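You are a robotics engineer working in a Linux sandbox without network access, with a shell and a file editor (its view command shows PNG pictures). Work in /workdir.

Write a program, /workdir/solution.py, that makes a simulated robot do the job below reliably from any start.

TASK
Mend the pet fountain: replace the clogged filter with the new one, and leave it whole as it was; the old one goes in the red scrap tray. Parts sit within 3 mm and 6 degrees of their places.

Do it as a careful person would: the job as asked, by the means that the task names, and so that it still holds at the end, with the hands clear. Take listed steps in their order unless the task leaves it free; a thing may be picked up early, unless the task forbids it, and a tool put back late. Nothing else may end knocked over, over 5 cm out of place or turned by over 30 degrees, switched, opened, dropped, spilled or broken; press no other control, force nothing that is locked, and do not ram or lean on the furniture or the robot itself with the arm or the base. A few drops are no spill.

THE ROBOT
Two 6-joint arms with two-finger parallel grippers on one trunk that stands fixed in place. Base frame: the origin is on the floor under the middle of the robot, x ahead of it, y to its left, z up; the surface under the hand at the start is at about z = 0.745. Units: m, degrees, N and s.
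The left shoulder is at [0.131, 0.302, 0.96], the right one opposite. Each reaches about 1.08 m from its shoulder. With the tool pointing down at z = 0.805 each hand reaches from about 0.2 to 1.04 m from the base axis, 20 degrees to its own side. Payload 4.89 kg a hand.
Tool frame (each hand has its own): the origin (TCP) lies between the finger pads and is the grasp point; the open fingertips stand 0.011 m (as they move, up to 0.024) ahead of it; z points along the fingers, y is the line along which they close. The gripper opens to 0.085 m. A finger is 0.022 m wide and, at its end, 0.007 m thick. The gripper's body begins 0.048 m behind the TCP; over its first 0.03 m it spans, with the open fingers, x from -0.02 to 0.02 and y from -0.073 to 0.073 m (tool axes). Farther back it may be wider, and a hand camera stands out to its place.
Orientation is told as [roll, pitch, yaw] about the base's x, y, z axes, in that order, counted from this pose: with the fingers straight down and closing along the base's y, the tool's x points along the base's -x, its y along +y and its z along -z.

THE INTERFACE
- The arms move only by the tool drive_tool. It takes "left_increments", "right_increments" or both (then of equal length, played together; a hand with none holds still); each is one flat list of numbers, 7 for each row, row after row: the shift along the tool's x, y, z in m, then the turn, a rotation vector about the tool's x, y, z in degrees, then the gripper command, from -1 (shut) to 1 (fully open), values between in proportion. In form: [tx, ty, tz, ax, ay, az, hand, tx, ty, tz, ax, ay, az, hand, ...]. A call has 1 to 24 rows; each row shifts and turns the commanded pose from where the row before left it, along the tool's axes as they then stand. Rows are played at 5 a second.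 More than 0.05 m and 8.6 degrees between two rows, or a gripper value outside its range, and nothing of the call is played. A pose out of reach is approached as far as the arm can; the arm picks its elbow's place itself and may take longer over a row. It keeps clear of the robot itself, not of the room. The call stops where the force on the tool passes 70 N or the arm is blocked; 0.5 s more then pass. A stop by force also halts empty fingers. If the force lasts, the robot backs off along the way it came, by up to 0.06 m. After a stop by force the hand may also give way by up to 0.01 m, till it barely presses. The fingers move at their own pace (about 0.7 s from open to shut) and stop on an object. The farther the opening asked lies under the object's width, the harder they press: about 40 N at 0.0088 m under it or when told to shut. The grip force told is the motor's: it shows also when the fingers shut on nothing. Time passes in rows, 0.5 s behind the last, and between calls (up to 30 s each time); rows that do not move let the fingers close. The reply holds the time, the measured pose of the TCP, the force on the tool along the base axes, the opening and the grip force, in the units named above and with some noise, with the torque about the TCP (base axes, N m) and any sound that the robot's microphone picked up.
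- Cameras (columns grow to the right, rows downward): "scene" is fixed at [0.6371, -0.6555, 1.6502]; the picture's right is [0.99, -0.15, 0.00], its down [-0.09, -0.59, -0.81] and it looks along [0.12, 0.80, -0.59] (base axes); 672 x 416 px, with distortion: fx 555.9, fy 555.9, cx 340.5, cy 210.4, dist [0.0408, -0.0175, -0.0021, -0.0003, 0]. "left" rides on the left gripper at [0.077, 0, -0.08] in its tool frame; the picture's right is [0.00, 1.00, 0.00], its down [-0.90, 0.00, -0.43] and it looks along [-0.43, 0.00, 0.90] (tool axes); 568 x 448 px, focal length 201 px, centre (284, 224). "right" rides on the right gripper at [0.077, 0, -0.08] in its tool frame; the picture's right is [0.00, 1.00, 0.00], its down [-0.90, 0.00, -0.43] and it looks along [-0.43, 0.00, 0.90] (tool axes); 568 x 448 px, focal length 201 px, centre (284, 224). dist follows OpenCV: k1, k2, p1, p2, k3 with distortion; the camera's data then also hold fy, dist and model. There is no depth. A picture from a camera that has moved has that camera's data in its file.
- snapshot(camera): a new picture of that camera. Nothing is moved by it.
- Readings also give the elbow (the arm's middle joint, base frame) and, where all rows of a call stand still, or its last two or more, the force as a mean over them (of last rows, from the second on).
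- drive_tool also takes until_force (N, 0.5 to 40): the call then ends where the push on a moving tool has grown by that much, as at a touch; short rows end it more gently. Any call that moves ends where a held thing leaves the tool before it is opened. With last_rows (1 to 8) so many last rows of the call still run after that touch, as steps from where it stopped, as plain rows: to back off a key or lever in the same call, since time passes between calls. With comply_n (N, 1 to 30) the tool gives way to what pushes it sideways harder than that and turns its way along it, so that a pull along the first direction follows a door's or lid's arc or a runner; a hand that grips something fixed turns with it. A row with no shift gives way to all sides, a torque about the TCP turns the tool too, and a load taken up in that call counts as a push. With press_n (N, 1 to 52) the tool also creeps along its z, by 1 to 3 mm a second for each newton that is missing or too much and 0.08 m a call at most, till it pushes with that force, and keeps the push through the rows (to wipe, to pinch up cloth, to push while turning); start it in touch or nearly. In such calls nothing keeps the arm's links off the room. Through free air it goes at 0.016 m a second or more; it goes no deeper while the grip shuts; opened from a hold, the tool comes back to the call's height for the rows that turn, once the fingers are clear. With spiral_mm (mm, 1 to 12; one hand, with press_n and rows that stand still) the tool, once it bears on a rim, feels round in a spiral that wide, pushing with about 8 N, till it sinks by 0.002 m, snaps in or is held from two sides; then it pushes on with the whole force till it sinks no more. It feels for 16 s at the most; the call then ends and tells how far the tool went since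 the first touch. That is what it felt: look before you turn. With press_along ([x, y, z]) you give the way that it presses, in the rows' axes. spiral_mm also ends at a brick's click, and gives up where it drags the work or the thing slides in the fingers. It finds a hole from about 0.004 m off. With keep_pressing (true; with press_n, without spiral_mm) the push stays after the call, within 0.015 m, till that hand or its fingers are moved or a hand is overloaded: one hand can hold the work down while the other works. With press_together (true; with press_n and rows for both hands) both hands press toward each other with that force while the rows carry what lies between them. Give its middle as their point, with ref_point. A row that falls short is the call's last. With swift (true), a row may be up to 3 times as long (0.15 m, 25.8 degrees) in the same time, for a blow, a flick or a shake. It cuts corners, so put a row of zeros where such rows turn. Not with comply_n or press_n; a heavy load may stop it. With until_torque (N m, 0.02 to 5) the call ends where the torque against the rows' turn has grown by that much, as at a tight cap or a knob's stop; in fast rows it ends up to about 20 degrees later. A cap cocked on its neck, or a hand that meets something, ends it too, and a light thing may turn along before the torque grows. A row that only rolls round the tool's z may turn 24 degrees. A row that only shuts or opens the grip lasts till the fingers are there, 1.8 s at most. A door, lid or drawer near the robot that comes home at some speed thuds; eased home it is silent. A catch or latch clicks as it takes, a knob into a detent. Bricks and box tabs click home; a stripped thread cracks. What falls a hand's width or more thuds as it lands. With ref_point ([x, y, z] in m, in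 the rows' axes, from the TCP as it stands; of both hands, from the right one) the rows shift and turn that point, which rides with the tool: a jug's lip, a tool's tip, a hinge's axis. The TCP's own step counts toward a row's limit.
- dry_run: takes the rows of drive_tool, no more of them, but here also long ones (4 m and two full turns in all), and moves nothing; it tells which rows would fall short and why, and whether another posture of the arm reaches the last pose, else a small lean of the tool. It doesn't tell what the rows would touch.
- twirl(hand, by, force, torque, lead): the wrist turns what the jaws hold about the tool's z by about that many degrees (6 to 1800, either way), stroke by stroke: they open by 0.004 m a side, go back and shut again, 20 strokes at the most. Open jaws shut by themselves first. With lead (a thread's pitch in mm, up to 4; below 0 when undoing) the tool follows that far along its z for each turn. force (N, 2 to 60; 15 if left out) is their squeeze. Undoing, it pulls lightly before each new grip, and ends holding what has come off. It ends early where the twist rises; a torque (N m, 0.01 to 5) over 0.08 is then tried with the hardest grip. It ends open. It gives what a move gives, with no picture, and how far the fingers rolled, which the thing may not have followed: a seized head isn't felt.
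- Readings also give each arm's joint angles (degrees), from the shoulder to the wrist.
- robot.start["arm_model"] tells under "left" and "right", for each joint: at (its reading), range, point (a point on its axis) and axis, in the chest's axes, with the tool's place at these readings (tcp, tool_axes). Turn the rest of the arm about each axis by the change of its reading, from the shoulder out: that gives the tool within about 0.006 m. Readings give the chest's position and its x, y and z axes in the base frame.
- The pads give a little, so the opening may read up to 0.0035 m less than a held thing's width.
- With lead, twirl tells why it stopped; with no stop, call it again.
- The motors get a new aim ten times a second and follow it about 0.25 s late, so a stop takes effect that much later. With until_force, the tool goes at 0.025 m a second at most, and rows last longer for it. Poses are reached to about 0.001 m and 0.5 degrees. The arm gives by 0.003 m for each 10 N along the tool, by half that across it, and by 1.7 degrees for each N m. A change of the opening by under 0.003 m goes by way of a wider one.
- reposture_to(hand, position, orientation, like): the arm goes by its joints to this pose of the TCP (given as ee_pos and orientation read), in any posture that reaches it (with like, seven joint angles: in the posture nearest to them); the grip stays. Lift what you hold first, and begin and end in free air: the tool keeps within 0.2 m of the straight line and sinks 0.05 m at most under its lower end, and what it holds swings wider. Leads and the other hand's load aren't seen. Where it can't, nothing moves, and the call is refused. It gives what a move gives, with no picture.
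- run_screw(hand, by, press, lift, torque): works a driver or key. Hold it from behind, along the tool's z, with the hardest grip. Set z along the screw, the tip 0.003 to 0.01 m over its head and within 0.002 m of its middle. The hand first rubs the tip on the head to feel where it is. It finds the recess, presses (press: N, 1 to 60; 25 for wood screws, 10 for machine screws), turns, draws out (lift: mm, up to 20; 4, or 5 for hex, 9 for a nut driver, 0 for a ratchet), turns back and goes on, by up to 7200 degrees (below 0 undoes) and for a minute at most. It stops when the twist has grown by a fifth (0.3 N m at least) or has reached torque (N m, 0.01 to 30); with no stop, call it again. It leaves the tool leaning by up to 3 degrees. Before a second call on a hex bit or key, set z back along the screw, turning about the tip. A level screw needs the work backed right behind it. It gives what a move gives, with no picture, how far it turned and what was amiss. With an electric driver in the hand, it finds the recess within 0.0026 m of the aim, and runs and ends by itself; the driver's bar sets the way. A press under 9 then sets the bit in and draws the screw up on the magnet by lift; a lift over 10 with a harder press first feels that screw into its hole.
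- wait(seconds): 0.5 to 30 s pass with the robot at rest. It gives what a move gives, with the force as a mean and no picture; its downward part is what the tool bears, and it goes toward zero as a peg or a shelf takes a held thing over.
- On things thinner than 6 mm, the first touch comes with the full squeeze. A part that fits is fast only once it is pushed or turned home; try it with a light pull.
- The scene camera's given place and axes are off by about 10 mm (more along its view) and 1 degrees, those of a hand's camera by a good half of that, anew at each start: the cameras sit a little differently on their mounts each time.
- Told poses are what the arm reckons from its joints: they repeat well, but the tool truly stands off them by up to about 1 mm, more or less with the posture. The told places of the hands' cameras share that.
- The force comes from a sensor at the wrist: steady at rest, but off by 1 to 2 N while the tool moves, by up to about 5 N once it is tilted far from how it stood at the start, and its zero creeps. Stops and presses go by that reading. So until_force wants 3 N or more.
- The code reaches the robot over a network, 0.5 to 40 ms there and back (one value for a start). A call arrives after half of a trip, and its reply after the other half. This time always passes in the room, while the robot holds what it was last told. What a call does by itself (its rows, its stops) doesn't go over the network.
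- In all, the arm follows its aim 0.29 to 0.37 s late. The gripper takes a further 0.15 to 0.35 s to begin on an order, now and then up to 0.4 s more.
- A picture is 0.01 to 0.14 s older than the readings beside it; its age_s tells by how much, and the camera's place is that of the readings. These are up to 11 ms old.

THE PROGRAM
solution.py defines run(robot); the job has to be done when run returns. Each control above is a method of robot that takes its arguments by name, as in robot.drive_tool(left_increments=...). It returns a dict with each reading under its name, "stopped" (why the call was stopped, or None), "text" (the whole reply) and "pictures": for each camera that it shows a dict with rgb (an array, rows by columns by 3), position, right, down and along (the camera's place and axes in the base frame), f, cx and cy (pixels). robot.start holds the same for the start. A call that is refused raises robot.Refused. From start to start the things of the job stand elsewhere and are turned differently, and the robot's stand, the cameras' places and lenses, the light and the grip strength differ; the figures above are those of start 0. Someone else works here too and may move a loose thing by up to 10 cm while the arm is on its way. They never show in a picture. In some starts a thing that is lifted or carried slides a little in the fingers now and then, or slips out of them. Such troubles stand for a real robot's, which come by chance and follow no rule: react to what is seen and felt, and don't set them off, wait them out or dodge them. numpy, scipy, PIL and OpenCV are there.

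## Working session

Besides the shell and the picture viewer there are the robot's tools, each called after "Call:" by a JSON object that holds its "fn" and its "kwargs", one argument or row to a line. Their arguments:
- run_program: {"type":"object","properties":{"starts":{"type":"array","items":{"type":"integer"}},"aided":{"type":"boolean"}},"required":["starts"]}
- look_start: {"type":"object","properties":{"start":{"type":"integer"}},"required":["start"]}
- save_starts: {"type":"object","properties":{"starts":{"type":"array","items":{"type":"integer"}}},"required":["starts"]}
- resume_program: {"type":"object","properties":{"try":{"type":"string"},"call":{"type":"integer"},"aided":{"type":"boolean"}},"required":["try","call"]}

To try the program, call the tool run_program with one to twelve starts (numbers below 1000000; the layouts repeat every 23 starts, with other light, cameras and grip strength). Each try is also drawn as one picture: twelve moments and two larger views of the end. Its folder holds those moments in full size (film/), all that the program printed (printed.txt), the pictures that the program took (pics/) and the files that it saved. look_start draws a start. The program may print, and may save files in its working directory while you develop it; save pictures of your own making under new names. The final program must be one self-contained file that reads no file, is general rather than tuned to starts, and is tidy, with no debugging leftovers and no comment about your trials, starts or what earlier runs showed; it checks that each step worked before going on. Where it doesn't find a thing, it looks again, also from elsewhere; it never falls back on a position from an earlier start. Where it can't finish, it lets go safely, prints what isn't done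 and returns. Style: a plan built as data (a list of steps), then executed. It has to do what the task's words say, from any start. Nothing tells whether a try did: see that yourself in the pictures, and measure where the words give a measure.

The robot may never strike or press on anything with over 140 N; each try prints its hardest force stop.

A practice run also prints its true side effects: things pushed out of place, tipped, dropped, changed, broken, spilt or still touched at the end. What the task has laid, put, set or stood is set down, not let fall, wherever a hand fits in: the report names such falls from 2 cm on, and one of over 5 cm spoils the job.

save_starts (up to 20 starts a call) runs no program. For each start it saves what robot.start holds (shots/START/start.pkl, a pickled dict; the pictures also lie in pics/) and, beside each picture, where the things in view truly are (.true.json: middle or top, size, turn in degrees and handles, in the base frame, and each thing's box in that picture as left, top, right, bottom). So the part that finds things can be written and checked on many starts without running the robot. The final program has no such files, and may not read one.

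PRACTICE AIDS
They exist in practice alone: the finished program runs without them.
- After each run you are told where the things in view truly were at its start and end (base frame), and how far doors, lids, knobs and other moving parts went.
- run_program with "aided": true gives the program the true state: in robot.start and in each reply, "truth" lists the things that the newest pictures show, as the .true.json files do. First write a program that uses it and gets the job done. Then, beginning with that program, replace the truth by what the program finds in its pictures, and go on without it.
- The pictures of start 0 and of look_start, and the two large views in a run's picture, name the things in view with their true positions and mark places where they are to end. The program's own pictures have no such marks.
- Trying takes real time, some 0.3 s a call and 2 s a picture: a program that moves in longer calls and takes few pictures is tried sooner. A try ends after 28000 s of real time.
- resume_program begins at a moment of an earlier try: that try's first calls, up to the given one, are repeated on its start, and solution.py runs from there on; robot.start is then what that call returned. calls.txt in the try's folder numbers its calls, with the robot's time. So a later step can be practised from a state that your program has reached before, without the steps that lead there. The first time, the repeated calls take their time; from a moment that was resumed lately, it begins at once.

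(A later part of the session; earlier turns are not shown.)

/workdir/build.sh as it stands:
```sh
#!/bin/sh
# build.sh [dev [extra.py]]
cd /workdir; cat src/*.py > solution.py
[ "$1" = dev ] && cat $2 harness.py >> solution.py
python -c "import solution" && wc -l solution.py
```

```bash
cd /workdir && cat src/f_room.py
```

```text
# ---------------------------------------------------------------- grips, and room for them

TILT = 30       # lets the post pass the palm, and puts the camera straight over a held part
HOVER = 0.11
HIGH_Z, CLEAR_Z = 1.2, 0.915
TURNING_PLACE = np.array([0.6, 0.05, 0.0])      # near enough for the left hand to turn any way


def hanging(part):
    """How far below a part something may hang: the cage may cling to the disc."""
    return CAGE.height if part is DISC else 0.0


def part_grip(part, foot, azimuth, tilt=TILT):
    """The left tool's pose for holding a part that stands there."""
    tip, sin, cos = fingertip(part.waist - 0.002), np.sin(np.radians(tilt)), np.cos(np.radians(tilt))
    back, up = tip * sin - np.copysign(0.011 * cos - 0.002, sin), part.bite + tip * cos + 0.011 * abs(sin)
    return foot - back * heading(azimuth) + up * UP, leaning(azimuth, tilt)


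def lowest(tcp, axes, opening):
    """The height of the gripper's lowest corner."""
    return tcp[2] + (np.vstack(gripper_blocks(opening)) @ axes[2]).min()


def fallen_grips(part, seen, shift):
    """Grips with a level closing line on a part that lies anyhow: pose, width, tilt, the part's lean and skew."""
    middle, axis = seen.middle(part), np.array(seen.axis)
    for azimuth in bearing(axis) + np.arange(0, 360, 10):
        skew = abs(axis @ heading(azimuth + 90))
        lean = np.degrees(np.arctan2(-axis @ heading(azimuth), axis[2]))
        for tilt in range(-45, 71, 5):
            axes = leaning(azimuth, tilt)
            if skew > 0.97 and part not in (DOME, DISC):
                width, point, lean = part.height, middle - (part.radius - 0.012) * axes[:, 2], None
            elif skew < 0.2 and part is not DISC:
                width, point = part.waist, middle
            elif skew < 0.05 and abs(tilt - lean) < 33:
                width, point = part.waist, middle + 0.009 * axis
            else:
                continue
            tcp = point + shift - (fingertip(width) - 0.007) * axes[:, 2]
            short = middle[2] - part.depth(axis[2]) + 0.002 - lowest(tcp, axes, width)
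            if short < 0.008:
                yield (tcp + max(short, 0) * UP, axes), width, tilt, lean, skew * (lean is not None)


def leaflet_grip(leaflet, back=0.0):
    """The right tool's pose for holding the leaflet's near edge, or so far short of that."""
    low, far, _, high = leaflet.at(LEAFLET[0])
    along, rising = (far - low) / np.linalg.norm(far - low), (high - low) / np.linalg.norm(high - low)
    sin, cos = np.sin(np.radians(33)), np.cos(np.radians(33))
    x, z = -sin * along - cos * rising, cos * along - sin * rising
    return low + 0.12 * rising + 0.026 * along - (0.024 + back) * z, np.stack([x, np.cross(z, x), z], 1)


def usual_azimuth(place):
    """The azimuth toward which the left hand leans most easily at a place."""
    return bearing(place - SHOULDERS["left"]) + 35


def camera_pose(target, turn, tilt, distance, right=0.0, up=0.0):
    """The left tool's pose for seeing a target so far to the right and up in the picture."""
    axes = leaning(usual_azimuth(target) + turn, tilt)
    sight_line = axes @ (np.array([-0.43, right, 0.9]) + up * np.array([0.9, 0, 0.43]))
    return target - distance * sight_line - axes @ CAMERA, axes


def outside(*gaps):
    """The distance from a body, given those from its sides."""
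    return np.linalg.norm(np.maximum(gaps, 0), axis=0)


@cache
def gripper_skin(opening):
    """Points all over the gripper, in the tool's frame."""
    points = [np.linspace(block[:, None], block, 4)[:2].reshape(-1, 3) for block in gripper_blocks(opening)]
    return np.unique(np.vstack(points), axis=0)


class Table:
    """What is known of the things on the table."""

    def __init__(self, board, depth, leaflet, bowl, tray):
        self.board, self.depth, self.leaflet, self.bowl, self.tray = board, depth, leaflet, bowl, tray
        self.loose = {}         # the parts that are off the post, with their places
        self.overviews = []

    def seat(self, part):
        return self.bowl + part.seat * UP

    def off_board(self, places):
        """How far places are beyond the board's edge; below zero on the board."""
        return (np.abs(self.board.local(places)) - BOARD[0][2])[..., :2].max(-1)

    def ground(self, place):
        return at_height(place, BOARD_Z if self.off_board(place) < 0 else TABLE_Z)

    def in_bowl(self, place):
        return apart(place, self.bowl) < BOWL.radius and DISC in self.loose

    def in_tray(self, place):
        return (np.abs(self.tray.local(place)) < [0.05, 0.04, 0.045]).all()

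    def place_of(self, part):
        return self.loose.get(part, self.seat(part))

    def seated(self, part, place):
        return apart(place, self.bowl) < 0.004 and -0.007 < place[2] - self.seat(part)[2] < 0.005

    def raised(self, place):
        """Whether a place is as high over the ground as the cage's top."""
        return abs(place[2] - self.ground(place)[2] - CAGE.height) < 0.005

    def cage_covered(self):
        return DISC in self.loose and self.raised(self.loose[DISC])

    def note(self, part, seen):
        """Record where a part is seen, with its height put right if it is near a known one."""
        if self.seated(part, seen):
            self.loose.pop(part, None)
            if part is DISC and seen[2] > self.seat(part)[2] - 0.0022:      # without the cage it sits lower
                self.loose.pop(CAGE, None)
            return at_height(seen, self.seat(part)[2])
        ground = self.ground(seen)
        if part is DISC and self.raised(seen):
            self.loose[CAGE], seen = ground, ground + CAGE.height * UP
        self.loose[part] = ground if abs(ground[2] - seen[2]) < 0.004 and not self.in_bowl(seen) else seen
        return self.loose[part]

    def gaps(self, points, part=None, over_post=False):
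        """How far each point is from everything but the ground and this part."""
        x, y, z = self.leaflet.local(points).T
        face = 0.5 * z - 0.866 * (y + 0.097)
        gaps = [outside(np.abs(x) - 0.21, np.maximum(face, outside(z - 0.265, y - 0.096)))]
        x, y, z = self.board.local(points).T
        gaps += [outside(-0.25 - x, self.depth - y), outside(-0.31 - x, self.depth + 0.03 - y)]
        gaps.append(np.where(points[:, 2] < BOARD_Z + 0.0005, np.maximum(self.off_board(points), 0), 1))
        radius, z = apart(points, self.bowl), points[:, 2] - BOARD_Z
        gaps.append(outside(np.abs(radius - 0.083) - 0.004, z - BOWL.height))
        if not over_post:
            gaps += [outside(radius - 0.008, z - POST_HEIGHT - 0.005), outside(radius - 0.024, z - OLD_FILTER.seat)]
            gaps += [outside(radius - other.waist / 2, z - other.seat - other.height)
                     for other in (*FILTERS, CAGE, DOME, SPOUT) if other not in self.loose and other is not part]
        gaps += [outside(apart(points, place) - other.radius, points[:, 2] - place[2] - other.height)
                 for other, place in self.loose.items() if other is not part]
        if part is not OLD_FILTER:
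            gaps.append(outside(*(np.abs(self.tray.local(points)) - TRAY[0][2]).T))
        return np.min(gaps, 0)

    def room(self, side, tcp, axes, skin, part=None):
        """The least gap that an arm leaves, with more weight for its gripper; below zero if out of reach."""
        centres, radii, spare = arm_shape(side, tcp, axes)
        over_post = part is not None and apart(tcp, self.bowl) < 0.02
        gaps = self.gaps(np.vstack([centres, tcp + skin @ axes.T]), part, over_post)
        arm = np.minimum(gaps[:len(radii)], centres[:, 2] - BOARD_Z) - radii
        return min(arm.min(), 2.5 * gaps[len(radii):].min(initial=1), 4 * spare)

    def roomiest(self, poses):
        """The first of these poses of the open left hand that has ample room, else the best, or None."""
        rooms = [min(0.02, *(self.room("left", at_height(tcp, z), axes, gripper_skin(WIDEST))
                             for z in (tcp[2], max(tcp[2], CLEAR_Z)))) for tcp, axes in poses]
        return poses[int(np.argmax(rooms))] if max(rooms) > 0.005 else None

    def way(self, start, end, low):
        """Poses that take the left hand over everything, at least so high; None if there is no room."""
        def room(way):
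            poses = [pose for leg in zip([start] + way, way + [end]) for pose in way_between(*leg, 8)]
            rooms = [self.room("left", *pose, gripper_skin(WIDEST)) if pose[0][2] > low - 0.001
                     else 4 * arm_shape("left", *pose)[2] for pose in poses[:-1]]
            return min(*rooms, 0.015)

        def at_least(z):
            return [(at_height(tcp, max(tcp[2], z)), axes) for tcp, axes in (start, end)]

        def level(z):
            return [(at_height(tcp, z), axes) for tcp, axes in (start, end)]

        ways = [at_least(z) for z in (low, 1.05, HIGH_Z)] + [level(z) for z in (1.1, 1.0, low)]
        for z in (low + 0.03, 1.1):
            turns = [(at_height(TURNING_PLACE, z), leaning(lean_of(*pose)[0], 0)) for pose in (start, end)]
            ways += [[first, *turns, last] for first, last in (at_least(low), level(low))]
        best = next((way for way in ways if room(way) >= 0.015), None) or max(ways, key=room)
        return best + [end] if room(best) > -0.015 else None

    def best_lean(self, part, feet, tilts=(TILT,)):
        """The most room that the left arm can have with the part at all these places, and its lean."""
        skin, usual = gripper_skin(part.waist + 0.022), usual_azimuth(feet[0])
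        options = []
        for tilt in tilts:
            for azimuth in usual + np.r_[-21:15:3, 15:150:10]:
                room = min(self.room("left", *part_grip(part, foot, azimuth, tilt), skin, part) for foot in feet)
                oddness = abs(azimuth - usual) + 4 * abs(tilt - TILT)
                options.append((min(room, 0.03) - oddness * 3e-5, room, azimuth, tilt))
        return max(options)[1:]

    def grip_lean(self, part, foot, tilt=TILT):
        """The room and azimuth for gripping a part at a place and for hovering over that."""
        return self.best_lean(part, [foot, at_height(foot, max(foot[2] + HOVER, CARRY_Z + hanging(part)))], [tilt])[:2]

    def top(self, views):
        """A grid of places, and how far each is inside the table's top as these views show it."""
        grid = self.board.at(square(np.zeros(3), 0.7, 0.01))
        wood = sum((view.sample(woodness(view.rgb), grid) - 0.5) * view.sees(grid) for view in views)
        regions = cv2.connectedComponents(np.uint8((wood > 0) | (self.off_board(grid) < 0.02)), connectivity=4)[1]
        firm = regions == regions[len(grid) // 2, len(grid) // 2]
        return grid, 0.01 * cv2.distanceTransform(np.uint8(firm), cv2.DIST_L2, 5)

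    def corners(self, view):
        """The corners of the table's top, as far as they are known with this view."""
        grid, inland = self.top(self.overviews + [view])
        places = grid[inland > 0]
        return places[cv2.convexHull(np.float32(places[:, :2]), returnPoints=False)[:, 0]]

    def free_spot(self, part, turning=False):
        """A level place for a part, on the board's near half or on the table round that."""
        grid, inland = self.top(self.overviews)
        off_board, base = self.off_board(grid), min(part.radius, 0.035)
        level = (off_board < -base - 0.008) | (off_board > part.radius + 0.02)
        near = (self.board.local(grid)[..., 0] < 0) & (apart(grid, self.bowl) > BOWL.radius)
        fit = level & near & (inland > base + 0.025)
        spots = at_height(grid[fit], BOARD_Z + 0.002)
        gaps = self.gaps(spots, part) - part.radius
        if part is not DISC and DISC not in self.loose:        # keep the best spot for the widest part
            gaps = np.minimum(gaps, apart(spots, self.free_spot(DISC)) - DISC.radius - part.radius + 0.005)
        worth = np.minimum(gaps, 0.05) + 0.15 * np.minimum(inland[fit] - part.radius, 0.08)
        worth -= 0.1 * apart(spots, TURNING_PLACE) if turning else 0.03 * apart(spots, self.bowl)
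        options = []
        for index in np.argsort(-worth):
            spot = self.ground(spots[index])
            if gaps[index] > 0.004 and all(apart(spot, other) > 0.02 for _, other in options):
                room, azimuth = self.grip_lean(part, spot)
                if room > 0.02 and azimuth < usual_azimuth(spot) + 60:
                    return spot
                options.append((min(room, 0.02), spot))
        if not options:
            raise Trouble(f"there is no room to set the {part.name} down")
        return max(options, key=lambda option: option[0])[1]

    def righting(self, part, seen):
        """Poses for gripping a fallen part and for setting it down as upright as can be, and its width."""
        def room(pose, width):
            skin = gripper_skin(width + 0.016)
            return min(self.room("left", pose[0] + rise * UP, pose[1], skin, part) for rise in (0, 0.05, 0.16))

        def set_down(grip, width, tilt, rise):
            hold = grip[1].T @ (seen.middle(part) - grip[0])
            poses = [(spot + part.depth(rise) * UP - axes @ hold, axes)
                     for axes in (leaning(usual_azimuth(spot) + turn, tilt) for turn in range(-15, 320, 15))]
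            short = max(spot[2] + 0.002 - lowest(*poses[0], width), 0)
            poses = [(tcp + short * UP, axes) for tcp, axes in poses]
            pose = max(poses, key=lambda pose: min(room(pose, width), 0.015))
            return pose if short < 0.012 and room(pose, width) > 0.004 else None

        spot, middle, shifts = self.free_spot(part, turning=True), seen.middle(part), [0.0]
        if self.in_bowl(middle):        # the hand fits in only near the post, and not deep
            higher = (part.height / 2 - 0.001) * round(seen.axis[2]) ** 2
            shifts.append(0.006 * unit(FLAT * (self.bowl - middle)) + higher * UP)
        steepest = np.degrees(np.arctan2(part.radius, part.height / 2)) - 6
        options = []
        for pose, width, tilt, lean, skew in (grip for shift in shifts for grip in fallen_grips(part, seen, shift)):
            if (spare := min(room(pose, width), 0.015)) <= 0:
                continue
            outcomes = [(8, tilt, seen.axis[2])]        # a rank, the hand's last tilt and the rise of the part's axis
            if lean is not None:
                outcomes += [(rank, tilt + (side * goal - lean + 180) % 360 - 180, np.cos(np.radians(goal)))
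                             for rank, goal in enumerate((0, 20, 40, steepest, 90)) for side in (1, -1)
                             if goal < max(abs(lean) - 10, 1)]
            for rank, final, rise in outcomes:
                cost = rank + 4 * skew - 100 * spare + ((tilt - 15) ** 2 + (final - 15) ** 2) / 5000
                options.append((cost, pose, width, final, rise))
        tried = set()
        for _, pose, width, final, rise in sorted(options, key=lambda option: option[0]):
            if -45 <= final <= 81 and (key := (round(final / 3), rise)) not in tried:
                tried.add(key)
                if down := set_down(pose, width, final, rise):
                    return pose, down, width
        raise Trouble(f"the hand can't get at the {part.name}")

    def way_to_tray(self):
        """The places of the clogged filter from over the post to the tray's floor."""
        along = self.tray.axes()[:, 0]
        goal = self.tray.place - 0.02 * along * np.sign(along @ (self.tray.place - self.bowl))
        return [at_height(self.bowl + 0.42 * (goal - self.bowl), CARRY_Z),
                at_height(goal, TRAY_FLOOR_Z + 0.04), at_height(goal, TRAY_FLOOR_Z)]

    def scrap_lean(self):
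        """The room and lean for taking the clogged filter from its seat to the tray."""
        return self.best_lean(OLD_FILTER, [self.seat(OLD_FILTER)] + self.way_to_tray(), range(TILT, 46, 3))

    def leaflet_siding(self):
        """Where the leaflet leaves the left arm its way to the tray, within the right arm's reach."""
        def worth(leaflet):
            trial = Table(self.board, self.depth, leaflet, self.bowl, self.tray)
            return min(trial.scrap_lean()[0], trial.room("right", *leaflet_grip(leaflet), np.empty((0, 3))), 0.03)

        places = [self.board.at([along, self.depth - 0.135, 0]) for along in (0.05, 0.1, 0.125, 0.15, 0.17)]
        return max((Frame(place, self.board.yaw) for place in places), key=worth)
```

```bash
cd /workdir && cat src/g_job.py
```

```text
# ---------------------------------------------------------------- the job

RIGHT_REST = np.array([0.42, -0.42, 1.05])
# Places of the hand, and its azimuth, for a first look at the table.
LOOKOUTS = [((0.55, 0.12), 45), ((0.5, 0.35), 50), ((0.55, -0.05), 30)]
# Places of the hand over the board, in its frame, and its azimuth from the board's.
BOARD_OVERLOOK, LEAFLET_OVERLOOK = (-0.2, 0.1, 20), (-0.33, 0.3, 5)
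# Azimuth from the usual one, tilt, distance, and where the target is in the picture.
CALIBRATION_SHOTS = [(0, 30, 0.4, 0, 0.3), (0, 50, 0.27, 0, 0), (0, 30, 0.2, 0, 0), (0, 10, 0.24, 0, 0),
                     (40, 25, 0.22, 0.1, 0), (70, 0, 0.24, 0.4, 0.1), (145, -20, 0.24, 0.3, 0),
                     (145, -8, 0.25, 0.1, -0.1)]
INSPECTION_SHOTS = [(0, 25, 0.19), (0, 10, 0.16, 0.7, -0.1), (0, 35, 0.16, 0, 0.55), (0, 10, 0.16, -0.7, -0.1)]
# Places on and round the board, in its frame, at which to look for a part.
STATIONS = [(-0.28, -0.03), (-0.08, 0.0), (-0.22, 0.22), (-0.42, -0.08), (0.08, 0.0), (-0.15, -0.12)]


class Mender:
    def __init__(self, robot):
        self.robot = robot
        self.left, self.right = Arm(robot, "left"), Arm(robot, "right")
        self.mount, self.balance = np.zeros(6), 1.0
        self.table = self.leaflet_home = None
        self.part = None                # the part that the left hand took last,
        self.hold = np.zeros(3)         # its foot in the tool's frame,
        self.tilt = TILT                # and the hand's tilt that keeps it level
        self.unseen = []                # parts that haven't been seen to stand since they were touched

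    # ------------------------------------------------------------ looking

    def snapshot(self):
        picture = self.robot.snapshot(camera="left")["pictures"]["left"]
        return View(picture, self.left.measured(), self.left.reading("width"), self.mount, self.balance)

    def look(self):
        """A view without the leaflet, which shows drawings of the parts, and without a held part."""
        view = self.snapshot()
        if self.left.holding:
            self.check_hold(view)
            view.hide(self.part.hull(self.held_foot(), 0.001))
        view.hide(self.table.leaflet.at(np.vstack(LEAFLET)))
        return view

    def held_foot(self):
        tcp, axes = self.left.measured()
        return tcp + axes @ self.hold

    def check_hold(self, view):
        """See where the held part is now; it may slide in the fingers."""
        seen = sight(view, self.part, self.held_foot(), 0.015, 0.002)
        if seen:
            tcp, axes = self.left.measured()
            self.hold = axes.T @ (seen.place - tcp)

    def spot_bowl(self, view):
        """Follow the bowl; returns whether it was seen."""
        seen = sight(view, BOWL, self.table.bowl, 0.01, 0.0005) or sight(view, BOWL, self.table.bowl, 0.13, 0.0005)
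        if seen:
            self.table.bowl = at_height(seen.place, self.table.bowl[2])
        return bool(seen)

    def overlook(self, along, back, turn):
        """A view of the board and the leaflet from above."""
        board = self.table.board
        self.travel(at_height(board.at([along, back, 0]), HIGH_Z), leaning(board.yaw + turn, 32))
        return self.snapshot()

    def spot_leaflet(self):
        for overlook in (LEAFLET_OVERLOOK, BOARD_OVERLOOK):
            view = self.overlook(*overlook)
            leaflet = find_leaflet([view], self.table.board)
            if leaflet:
                view.hide(leaflet.at(np.vstack(LEAFLET)))
                self.table.leaflet = leaflet
                self.table.overviews.append(view)
                return leaflet
        raise Setback("the leaflet isn't to be seen")

    def peer(self, target, turn, tilt, distance, *aside):
        """A view of a target from about that side and distance, or None if the arm has no room."""
        pose = self.table.roomiest([camera_pose(target, turn + more, tilt, distance * farther, *aside)
                                    for farther in (1, 1.25, 1.5) for more in (0, 20, 40, 60)])
        if pose and self.way_to(*pose):
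            self.travel(*pose)
            return self.look()

    def inspect(self, part, middle):
        """How a part lies near a place, seen from several sides; None if it isn't there."""
        shots = INSPECTION_SHOTS[:1] if part is DISC else INSPECTION_SHOTS
        views = [view for shot in shots if (view := self.peer(middle, *shot))]
        if len(views) < min(len(shots), 2):
            return None
        seen = fit_tilted_disc(views[0], middle, 0.03) if part is DISC else fit_fallen(views, part, middle)
        enough = 0.5 if part not in FILTERS else 0.3 if self.table.in_bowl(seen.place) else 0.4
        return seen if seen.quality > enough else None

    def scan(self, view, part, middle):
        """The part if it is in its seat or round the middle of a view, else None."""
        table = self.table
        seen = sight(view, part, table.seat(part), 0.01, 0.003)
        if seen and seen.tilt() < 3 and table.seated(part, seen.place):
            return seen
        regions = [(middle, 0.25), (table.seat(DISC), 0.09)]
        if part is DISC:
            regions.append((middle + CAGE.height * UP, 0.25))
        standing = [seen for region in regions if (seen := sight(view, part, *region, 0.006))]
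        guesses = sorted(standing, key=lambda seen: seen.quality)[-1:]
        for seen in guesses:
            ground = table.ground(seen.place)
            grounded = abs(seen.place[2] - ground[2]) < 0.007 and not table.in_bowl(ground)
            if part in FILTERS and grounded and seen.quality > 0.7:
                return Sighting(ground, seen.quality)
        if part in (*FILTERS, CAGE):        # their colours are easily mistaken
            for other in set(PARTS) - {part}:
                view.hide(other.hull(table.place_of(other), 0.01 if other is DISC else 0.002))
        for guess in guesses + fallen_guesses(view, part, middle):
            if guess.quality > 0.25 and (seen := self.inspect(part, guess.middle(part))):
                return seen
        return None

    def search(self, part):
        """Look for a part over its last place, then from one station after another."""
        table = self.table
        places = [table.board.at([along, back, 0.01]) for along, back in STATIONS]
        if part in self.unseen:
            places.insert(0, table.ground(table.place_of(part)))
        for place in places:
            if view := self.peer(place, 0, TILT, 0.36):
                self.spot_bowl(view)
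                view.free *= view.mask(table.corners(view))
                if seen := self.scan(view, part, place):
                    return seen
        raise Trouble(f"the {part.name} isn't to be found")

    def locate(self, part, tilt=TILT):
        """Hover over a part till it is seen at rest; returns its place."""
        table = self.table
        for _ in range(8):
            guess = table.place_of(part)
            self.travel(*part_grip(part, guess + HOVER * UP, table.grip_lean(part, guess, tilt)[1], tilt))
            view = self.look()
            if part not in table.loose:
                self.spot_bowl(view)
            expected = table.place_of(part)
            seen = sight(view, part, expected, 0.02, 0.004) or sight(view, part, expected, 0.13, 0.004)
            if not seen:
                self.unseen = [part]
                self.recover()
            elif apart(table.note(part, seen.place), guess) < 0.004:
                return table.note(part, seen.place)
        raise Setback(f"the {part.name} doesn't come to rest")

    # ------------------------------------------------------------ moving

    def way_to(self, place, axes, low=CLEAR_Z):
        """The poses by which the left hand gets to this one, or None."""
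        arm = self.left
        if apart(arm.place, place) < 0.015 and np.abs(arm.axes - axes).max() < 0.1:
            return [(place, axes)]
        return self.table.way((arm.place, arm.axes), (place, axes), low)

    def travel(self, place, axes, low=CLEAR_Z):
        """Take the left hand to a pose, over all that is on the way and at least so high."""
        arm, way = self.left, self.way_to(place, axes, low)
        if not way:
            raise Setback("the left arm has no way to go")
        for pose in way:
            if np.linalg.norm(pose[0] - arm.place) > 0.003 or np.abs(pose[1] - arm.axes).max() > 0.02:
                arm.go(*pose)

    def carry(self, foot, azimuth=None, step=0.03, **guards):
        """Move the held part, level, to a place; returns whether a touch ended the move."""
        if azimuth is None:
            return self.left.go(foot - self.left.axes @ self.hold, None, step, **guards)
        axes = leaning(azimuth, self.tilt)
        return self.left.go(foot - axes @ self.hold, axes, step, **guards)

    def bring(self, place, azimuth):
        """Take the lifted part to a place, still higher than the post."""
        axes = leaning(azimuth, self.tilt)
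        tcp = at_height(place, CARRY_Z + hanging(self.part)) - axes @ self.hold
        self.travel(tcp, axes, tcp[2] - 0.003)

    def lift(self):
        self.carry(at_height(self.left.place + self.left.axes @ self.hold, CARRY_Z + hanging(self.part)), step=0.015)

    def descend(self, part, place, axes):
        """Put the open fingers round a part."""
        if self.left.go(place, axes, step=0.005, until_force=6):
            self.left.go(self.left.place + 0.05 * UP)
            self.unseen = [part]
            raise Setback(f"the fingers met something by the {part.name}")

    def grasp(self, part, foot, width):
        """Shut the fingers and check that they stop at the part's width."""
        arm = self.left
        tcp, axes = arm.measured()
        self.unseen = [part, CAGE] if part is DISC else [part]
        if abs(arm.open_to(width - 0.009) - width + 0.001) > 0.004 or arm.reading("finger_force") < 10:
            arm.open_to(width + 0.02)
            raise Setback(f"the fingers didn't shut on the {part.name}")
        self.part, self.hold, arm.holding = part, axes.T @ (foot - tcp) * [1, 0, 1], True
        self.tilt = lean_of(tcp, axes)[1]
        self.table.loose[part] = foot

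    def pick(self, part, tilt=TILT):
        """Grip a part wherever it stands and lift it over the post's height."""
        table, arm = self.table, self.left
        if not arm.holding:
            arm.opening = min(part.waist + 0.022, WIDEST)
            foot = self.locate(part, tilt)
            room, azimuth = table.grip_lean(part, foot, tilt)
            if room <= 0:
                self.move_out(part, Sighting(foot, 1.0))
                raise Setback(f"the {part.name} stood in a tight place")
            for height in (0.045, 0.0):
                pose = part_grip(part, foot + height * UP, azimuth, tilt)
                arm.go(*pose) if height else self.descend(part, *pose)
                seen = sight(self.look(), part, foot, 0.015, 0.003)
                if not seen or apart(seen.place, foot) > 0.004:
                    raise Setback(f"the {part.name} has moved")
                foot = table.note(part, seen.place)
            self.grasp(part, foot, part.waist)
        self.lift()

    def lower(self, part):
        """Bring the held part down on a free spot; returns where it touched."""
        spot = self.table.free_spot(part)
        self.bring(spot, self.table.grip_lean(part, spot, self.tilt)[1])
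        self.look()
        self.carry(spot + (hanging(part) + 0.05) * UP, step=0.02)
        if not self.carry(spot - 0.012 * UP, step=0.005, until_force=3):
            raise Setback(f"the {part.name} met no ground")
        return self.table.note(part, self.held_foot())

    def let_go(self, part):
        """Open, rise, and see that the part stands."""
        foot = self.table.note(part, self.held_foot())
        self.left.open_to(part.waist + 0.02)
        self.left.go(self.left.place + 0.08 * UP, step=0.02)
        seen = sight(self.look(), part, foot, 0.02, 0.004)
        if not seen or seen.tilt() > 4:
            raise Setback(f"the {part.name} doesn't stand where it was put")
        self.table.note(part, seen.place)
        self.unseen = []

    def push_home(self, part):
        """Push the held part down, feeling for the post if it sticks; returns whether it came home."""
        arm, seat = self.left, self.table.seat(part)[2]
        forces = (15, 15, 22, 22, 22) if part is SPOUT else (8,) * 5
        for feeling, force in zip((False, True, False, True, False), forces):
            if feeling:
                arm.play([np.zeros(6)] * 2, press_n=force, spiral_mm=4, press_along=(-arm.axes[2]).tolist())
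            else:
                arm.go(arm.place - (self.held_foot()[2] - seat + 0.011) * UP, step=0.005, until_force=force)
            if "snap" in arm.reply.get("heard", "") if part is SPOUT else self.held_foot()[2] < seat + 0.01:
                return True
        return False

    def slide_on(self, part):
        """Slide the held part down the post to its seat."""
        table, arm, over = self.table, self.left, CARRY_Z + hanging(part)
        azimuth = table.grip_lean(part, table.seat(part))[1]
        asides = [(part.radius + 0.05) * heading(azimuth + side) for side in (0, 40, -40)]
        for aside in asides if part is DISC else [0] + asides:      # from over the post the disc hides the bowl
            self.bring(table.bowl - aside, azimuth)
            if self.spot_bowl(self.look()):
                break
        else:
            raise Setback("the bowl isn't to be seen")
        for _ in range(5):
            error = at_height(table.bowl, over) - self.held_foot()
            arm.go(arm.place + error, step=0.03)
            if np.linalg.norm(error[:2]) < 0.001:
                break
            view = self.look()
            if part is not DISC:
                self.spot_bowl(view)
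        if not self.push_home(part):
            self.carry(at_height(self.held_foot(), over + part.height))
            self.lower(part)
            arm.open_to(part.waist + 0.02)
            raise Setback(f"the {part.name} didn't slide down the post")
        self.let_go(part)
        if part in table.loose:
            raise Setback(f"the {part.name} isn't in its seat")

    def move_out(self, part, seen):
        """Grip a part as it lies and set it down in the open, as upright as can be; returns its axis then."""
        arm = self.left
        self.table.loose[part] = seen.middle(part) - part.height / 2 * UP
        grip, (tcp, axes), width = self.table.righting(part, seen)
        arm.opening = width + 0.016
        self.travel(grip[0] + 0.06 * UP, grip[1])
        self.descend(part, *grip)
        self.grasp(part, self.table.loose[part], width)
        try:
            self.travel(tcp + (hanging(part) + 0.03) * UP, axes, CLEAR_Z + 0.01 + 2 * hanging(part))
            arm.go(tcp - 0.004 * UP, step=0.004, until_force=3)
        except Setback:
            if not arm.holding:
                raise
            self.lower(part)
        self.table.loose[part] = self.table.ground(self.held_foot())
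        arm.open_to(width + 0.025)
        arm.go(arm.place + 0.08 * UP, step=0.02)
        return axes @ grip[1].T @ seen.axis

    def stand_up(self, part):
        """Find a part that may have fallen, and see to it that it stands."""
        table, expected = self.table, np.zeros(3)
        for _ in range(6):
            seen = self.search(part)
            if abs(seen.axis[2]) < 0.3 and expected @ seen.axis < -0.5:
                seen = seen.reversed(part)
            if part is OLD_FILTER and table.in_tray(seen.middle(part)):
                table.loose[part] = seen.middle(part)
                return
            if seen.tilt() < (3 if part is DISC else 8):
                place = table.note(part, seen.place)
                on_cage = part is DISC and table.cage_covered()
                if part not in table.loose or place[2] == table.ground(place)[2] or on_cage:
                    return
            expected = self.move_out(part, seen)
        raise Trouble(f"the {part.name} won't stand")

    def recover(self):
        """Look after the parts that left the hand unseen."""
        table = self.table
        if self.unseen and not self.left.holding:
            if self.part is self.unseen[0] and self.left.slipped:
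                table.loose[self.part], self.left.slipped = table.ground(self.held_foot()), False
            for part in list(self.unseen):
                hidden = table.cage_covered() or DISC not in table.loose and CAGE not in table.loose
                if part is not CAGE or not hidden:
                    self.stand_up(part)
            self.unseen = []

    def slide_leaflet(self, goal):
        """Take the leaflet by its near edge with the right hand and slide it along the table."""
        table, arm = self.table, self.right
        start = self.spot_leaflet()
        arm.opening = 0.05
        tcp, axes = leaflet_grip(start, 0.08)
        arm.go(tcp + 0.05 * UP, axes)
        try:
            arm.go(tcp, axes)
            if apart(start.place, self.spot_leaflet().place) > 0.01:
                raise Setback("the leaflet has moved")
            if arm.go(*leaflet_grip(start), step=0.005, until_force=6) or not 0.001 < arm.open_to(0) < 0.01:
                raise Setback("the fingers missed the leaflet's edge")
            arm.holding, self.leaflet_home = True, self.leaflet_home or start
            for share in (1 / 3, 2 / 3, 1):
                if arm.go(*leaflet_grip(start.toward(goal, share)), step=0.005, turn=2, until_force=20):
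                    raise Setback("the leaflet caught on something")
        finally:
            arm.open_to(0.05)
            arm.go(arm.place - 0.08 * arm.axes[:, 2], step=0.02)
            arm.go(arm.place + 0.05 * UP)
            arm.go(RIGHT_REST, posture(0, 0, 0))
        now = self.spot_leaflet()
        if apart(now.place, goal.place) > 0.025 or abs(now.yaw - goal.yaw) > 8:
            raise Setback("the leaflet didn't follow the hand")

    # ------------------------------------------------------------ the steps

    def first_look(self):
        """Find the things on the table roughly, with the camera as it is told."""
        self.right.go(RIGHT_REST)
        self.left.go(at_height(self.left.place, HIGH_Z))
        for place, azimuth in LOOKOUTS:
            self.left.go(np.array([*place, HIGH_Z]), leaning(azimuth, 35))
            view = self.snapshot()
            board = find_board([view])
            leaflet = board and find_leaflet([view], board)
            if not leaflet:
                continue
            balance = grey_balance(view, board)
            view.rgb *= balance
            self.balance = self.balance * balance
            view.hide(leaflet.at(np.vstack(LEAFLET)))
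            bowl, tray = find_fountain(view, board), find_tray([view], board)
            if bowl is not None and tray:
                return Table(board, table_depth([view], board), leaflet, bowl, tray)
        raise Trouble("the fountain, its board, the tray and the leaflet aren't all to be found")

    def survey(self):
        self.table = table = self.first_look()
        views = [view for shot in CALIBRATION_SHOTS if (view := self.peer(table.bowl + 0.085 * UP, *shot))]
        calibration = fit_mount(views, table.bowl)
        if calibration is None:
            raise Setback("the camera couldn't be calibrated")
        self.mount, table.bowl = calibration[0], calibration[1] - DISC.seat * UP
        views = [self.overlook(*BOARD_OVERLOOK), self.overlook(*LEAFLET_OVERLOOK)]
        table.board = find_board(views) or table.board
        table.leaflet = find_leaflet(views, table.board) or table.leaflet
        for view in views:
            view.hide(table.leaflet.at(np.vstack(LEAFLET)))
        table.tray = find_tray(views, table.board) or table.tray
        table.depth, table.overviews = table_depth(views, table.board), views

    def clear_way(self):
        if self.leaflet_home or self.table.scrap_lean()[0] < 0.02:
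            self.slide_leaflet(self.table.leaflet_siding())

    def take_off(self, part):
        if self.left.holding or part not in self.table.loose:
            self.pick(part)
            self.lower(part)
            self.let_go(part)

    def scrap(self, part):
        table = self.table
        if not self.left.holding and table.in_tray(table.place_of(part)):
            return
        self.pick(part, table.scrap_lean()[2])
        self.bring(table.way_to_tray()[0], table.best_lean(part, table.way_to_tray()[:1], [self.tilt])[1])
        table.tray = find_tray([self.look()], table.board) or table.tray
        half_way, over, floor = table.way_to_tray()
        room, azimuth, _ = table.best_lean(part, [half_way, over, floor], [self.tilt])
        if room <= 0:
            raise Trouble("the arm can't get to the tray")
        self.carry(over, azimuth)
        tray = find_tray([self.look()], table.board)
        if not tray or apart(tray.place, table.tray.place) > 0.016:
            raise Setback("the tray has moved")
        if not self.carry(floor - 0.01 * UP, step=0.004, until_force=3) or self.held_foot()[2] > floor[2] + 0.006:
            raise Setback(f"the {part.name} didn't reach the tray's floor")
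        foot = table.note(part, self.held_foot())
        self.left.open_to(part.waist + 0.01)
        self.left.go(self.left.place - 0.05 * self.left.axes[:, 2] + 0.02 * UP, step=0.015)
        seen = sight(self.look(), part, foot, 0.03, 0.003)
        self.carry(half_way + 0.02 * UP)
        if not (seen and table.in_tray(seen.place)):
            raise Setback(f"the {part.name} isn't seen in the tray")
        self.unseen = []

    def fit(self, part):
        if part is DISC:
            self.fit_cage()
        if part in self.table.loose or part is SPOUT:      # it counts as home only once it was heard to snap
            self.pick(part)
            self.slide_on(part)

    def fit_cage(self):
        """The cage may stand under the disc; if it clings to that, both go on together."""
        table = self.table
        if CAGE not in table.loose:
            return
        if self.part is DISC and self.left.holding or table.cage_covered() or DISC not in table.loose:
            self.pick(DISC)
            if table.raised(self.lower(DISC)):
                self.lift()
                self.slide_on(DISC)
            else:
                self.let_go(DISC)
        if DISC in table.loose:
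            self.fit(CAGE)
        if CAGE in table.loose:
            raise Setback("the cage isn't under the disc")

    def put_leaflet_back(self):
        if self.leaflet_home:
            self.slide_leaflet(self.leaflet_home)
            self.leaflet_home = None
        else:
            self.overlook(*BOARD_OVERLOOK)

    def withdraw(self):
        """Set down what is held, put the leaflet back if it has room, and clear the hands."""
        table, arm = self.table, self.left
        with suppress(Trouble, Setback):
            if arm.holding:
                self.lift()
                self.lower(self.part)
        if arm.holding:
            arm.go(at_height(arm.place, TABLE_Z), step=0.005, until_force=3)
            arm.open_to(arm.opening + 0.03)
        arm.go(at_height(arm.place, max(arm.place[2], CLEAR_Z)))
        if self.leaflet_home and all(table.off_board(place) < 0 for place in table.loose.values()):
            self.put_leaflet_back()


PLAN = [
    ("survey the table and calibrate the camera", Mender.survey),
    ("slide the leaflet out of the arm's way", Mender.clear_way),
    ("find the new filter", Mender.stand_up, NEW_FILTER),
    ("take off the spout", Mender.take_off, SPOUT),
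    ("take off the dome", Mender.take_off, DOME),
    ("take off the disc", Mender.take_off, DISC),
    ("take off the cage", Mender.take_off, CAGE),
    ("lay the clogged filter in the scrap tray", Mender.scrap, OLD_FILTER),
    ("fit the new filter", Mender.fit, NEW_FILTER),
    ("fit the cage", Mender.fit_cage),
    ("fit the disc", Mender.fit, DISC),
    ("fit the dome", Mender.fit, DOME),
    ("push the spout home", Mender.fit, SPOUT),
    ("put the leaflet back", Mender.put_leaflet_back),
]
TRIES = 6


def carry_out(mender, words, action, *arguments):
    """Do one step; after a setback, first look after what may have fallen, then do it again."""
    for _ in range(TRIES):
        try:
            mender.recover()
            return action(mender, *arguments)
        except Setback as setback:
            print(f"Again: {words}, as {setback}.")
    raise Trouble(f"{TRIES} tries have failed")


def run(robot):
    mender = Mender(robot)
    for number, step in enumerate(PLAN):
        try:
            carry_out(mender, *step)
        except Exception as trouble:
            print(f"Stopped, as {trouble}. Not done: " + "; ".join(words for words, *_ in PLAN[number:]) + ".")
            try:
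                mender.withdraw()
            except (Trouble, Setback, robot.Refused) as trouble:
                print(f"Couldn't tidy up, as {trouble}.")
            return
    print("The fountain is whole, with the new filter; the clogged one lies in the scrap tray.")
```

```bash
cd /workdir && cat g3.py fn.sh harness.py; ls runs | tail -15; ./build.sh dev
```

```text
from rp import *
ims=[]
for run in sys.argv[1:]:
    m=mender_of(run,3); T=m.table; t0=time.time()
    for p in (SPOUT,DOME,DISC,CAGE):
        T.loose[p]=T.free_spot(p); print(p.name,T.loose[p].round(3),np.round(T.grip_lean(p,T.loose[p]),3),end='; ')
    T.loose[CAGE]=T.loose[DISC]; T.loose.pop(NEW_FILTER); d=T.free_spot(DISC); print('2nd',d.round(3),np.round(T.grip_lean(DISC,d),3),round(time.time()-t0,1))
    draw(T,[(d,0.078,(0,255,0))]); ims.append((cv2.imread('my/a.png')[100:,:,::-1],run))
ds.sheet(ims,'my/a.png',4,0.5)
t () 
{ 
    awk -v a=$2 -v b=$3 '{ if ($1 ~ /^[0-9]+$/) n=$1; if (n>=a && n<=b) print }' runs/$1/trace.txt | sed 's/array//g; s/np.float64//; s/stopped in row/STOP/; s/(left hand): the force on the tool changed.*//; s/  */ /g' | cut -c1-${4:-170}
}
ev(){ grep -n "SEEN\|Again\|Stopped\|!\|stopped in" runs/$1/trace.txt | grep -v "lower(\|slide_leaflet" | sed 's/array//g; s/np.float64//; s/stopped in row/STOP/; s/(left hand): the force on the tool changed[^!]*//; s/left hand out of reach, approached as far as the arm can//; s/(1 is at the shoulder)//; s/  */ /g; s/flip([a-z]*)\///; s/^[0-9]*://; s/w 0\.[0-9]* [0-9.]* //' | cut -c1-${2:-200}; }


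# ======== development harness
import pickle as _pk, sys as _sys, traceback as _tb
_F=[]
_print=print
def _trace(*a): _F.append(' '.join(str(x) for x in a))
def print(*a): _trace(*a); _print(*[str(x)[:150] for x in a])
class _Spy:
    def __init__(s, robot):
        s._r=robot; s.start=robot.start; s.Refused=robot.Refused; s.log=[]; s.last=robot.start; s.n=0; s.truth={}
        s._keep('start',{},robot.start,'start')
    def _tag(s):
        f=_sys._getframe(2); out=[]
        while f and f.f_code.co_name not in('run','_real_run'):
            n=f.f_code.co_name
            if n not in('carry_out','play','go','look','<listcomp>','<genexpr>'):
                p=f.f_locals.get('part'); out.append(n+('(%s)'%p.name.split()[0] if hasattr(p,'name') else ''))
            f=f.f_back
        return '/'.join(out[::-1])
    def _keep(s,what,k,r,tag):
        d={a:b for a,b in r.items() if a!='pictures'}
        d['pictures']={c:{a:b for a,b in p.items() if a!='rgb'} for c,p in r.get('pictures',{}).items()}
        for t in r.get('truth',[]): s.truth[t['name']]=t
        e=dict(n=s.n,tag=tag,reply=d,what=what,args=k)
        if what=='snapshot':
            c=k['camera']; e['cam']=c
            if c!='scene': e.update(pose=(np.array(s.last[c+'_ee_pos']),posture(*s.last[c+'_orientation'])),width=s.last[c+'_width'])
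        elif 'clock' in r and what!='start':
            s.last=r; a='right' if 'right_increments' in k else 'left'; e['side']=a
            extra=['!'+l[:170] for l in r['text'].split('\n') if not l.startswith(('left_','right_','chest','clock','hardest','left joints','right joints','truth','stopped'))]
            _trace('%3d %5.1f'%(s.n,r['clock']),a[0],tag,r[a+'_ee_pos'],'F',r[a+'_force'],'w',r[a+'_width'],r[a+'_finger_force'],{x:y for x,y in k.items() if 'incr' not in x} or '',(r['stopped'] or '')[:70],*extra)
        s.log.append(e); s.n+=1
    def __getattr__(s,name):
        def call(**k):
            tag=s._tag(); r=getattr(s._r,name)(**k); s._keep(name,k,r,tag); return r
        return call
def _watch(name):
    f=globals()[name]
    def g(*a,**k):
        r=f(*a,**k)
        if name=='sight': _trace('      sight',a[1].name,np.round(a[2],3),a[3],'->',r and (r.place.round(4),round(r.quality,2),round(r.tilt(),1)))
        else: _trace('     ',name,'->',r)
        return r
    globals()[name]=g
for _n in ('sight','find_board','find_leaflet','find_tray','find_fountain'):
    if _n in globals(): _watch(_n)
_real_run=run
def run(robot):
    np.set_printoptions(suppress=True,precision=4,linewidth=200)
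    spy=_Spy(robot)
    try: _real_run(spy)
    except Exception: _trace(_tb.format_exc()); _print(_tb.format_exc()[-500:])
    finally:
        _pk.dump(spy.log,open('log.pkl','wb')); open('trace.txt','w').write('\n'.join(_F)+'\n')
029_start75
029_start76
029_start77
030_start78
030_start79
030_start80
030_start81
030_start82
030_start83
030_start84
030_start85
030_start86
030_start87
030_start88
030_start89
1870 solution.py
```

```bash
cd /workdir && timeout 500 python g3.py 030_start78 030_start79 030_start80 030_start81 030_start82 030_start83 030_start85 030_start87 2>&1 | cut -c1-330
```

```text
spout [0.852 0.081 0.755] [ 0.051 11.861]; dome [0.746 0.145 0.755] [ 0.032 13.166]; disc [0.598 0.265 0.745] [ 0.022 73.945]; cage [0.951 0.081 0.755] [ 0.03 23.2 ]; 2nd [ 0.768 -0.046  0.755] [0.085 1.636] 0.6
spout [0.853 0.081 0.755] [ 0.049 11.87 ]; dome [0.952 0.082 0.755] [ 0.031 29.228]; disc [0.697 0.123 0.755] [ 0.032 25.017]; cage [0.591 0.243 0.745] [ 0.024 51.54 ]; 2nd [0.591 0.257 0.745] [ 0.024 62.922] 2.0
spout [0.731 0.215 0.755] [ 0.03  53.048]; dome [0.845 0.074 0.755] [ 0.063 11.189]; disc [0.59  0.258 0.745] [ 0.026 72.993]; cage [0.746 0.116 0.755] [ 0.04  11.108]; 2nd [0.639 0.095 0.755] [0.031 5.728] 0.7
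spout [0.942 0.088 0.755] [ 0.044 39.408]; dome [0.851 0.053 0.755] [ 0.077 10.109]; disc [0.688 0.145 0.755] [ 0.033 36.38 ]; cage [0.589 0.273 0.745] [ 0.021 64.454]; 2nd [0.582 0.266 0.745] [ 0.026 63.539] 1.3
Again: slide the leaflet out of the arm's way, as the leaflet didn't follow the hand.
Traceback (most recent call last):
  File "/workdir/g3.py", line 4, in <module>
    m=mender_of(run,3); T=m.table; t0=time.time()
  File "/workdir/rp.py", line 18, in mender_of
    for st in PLAN[:steps]: carry_out(m,*st)
                            ~~~~~~~~~^^^^^^^
  File "<string>", line 1797, in carry_out
  File "<string>", line 1693, in clear_way
  File "<string>", line 1631, in slide_leaflet
  File "<string>", line 1359, in spot_leaflet
  File "<string>", line 1355, in overlook
  File "<string>", line 1321, in snapshot
  File "/workdir/rp.py", line 15, in snapshot
    r=s.next('snapshot'); r['pictures'][camera]['rgb']=ds.rgb(s.shots[s.n]); return r
  File "/workdir/rp.py", line 11, in next
    if s.n>=len(s.L) or s.L[s.n]['what']!=what: raise End('%d %s'%(s.n,what))
                                                ^^^^^^^^^^^^^^^^^^^^^^^^^^^^^
rp.End: 41 snapshot
```

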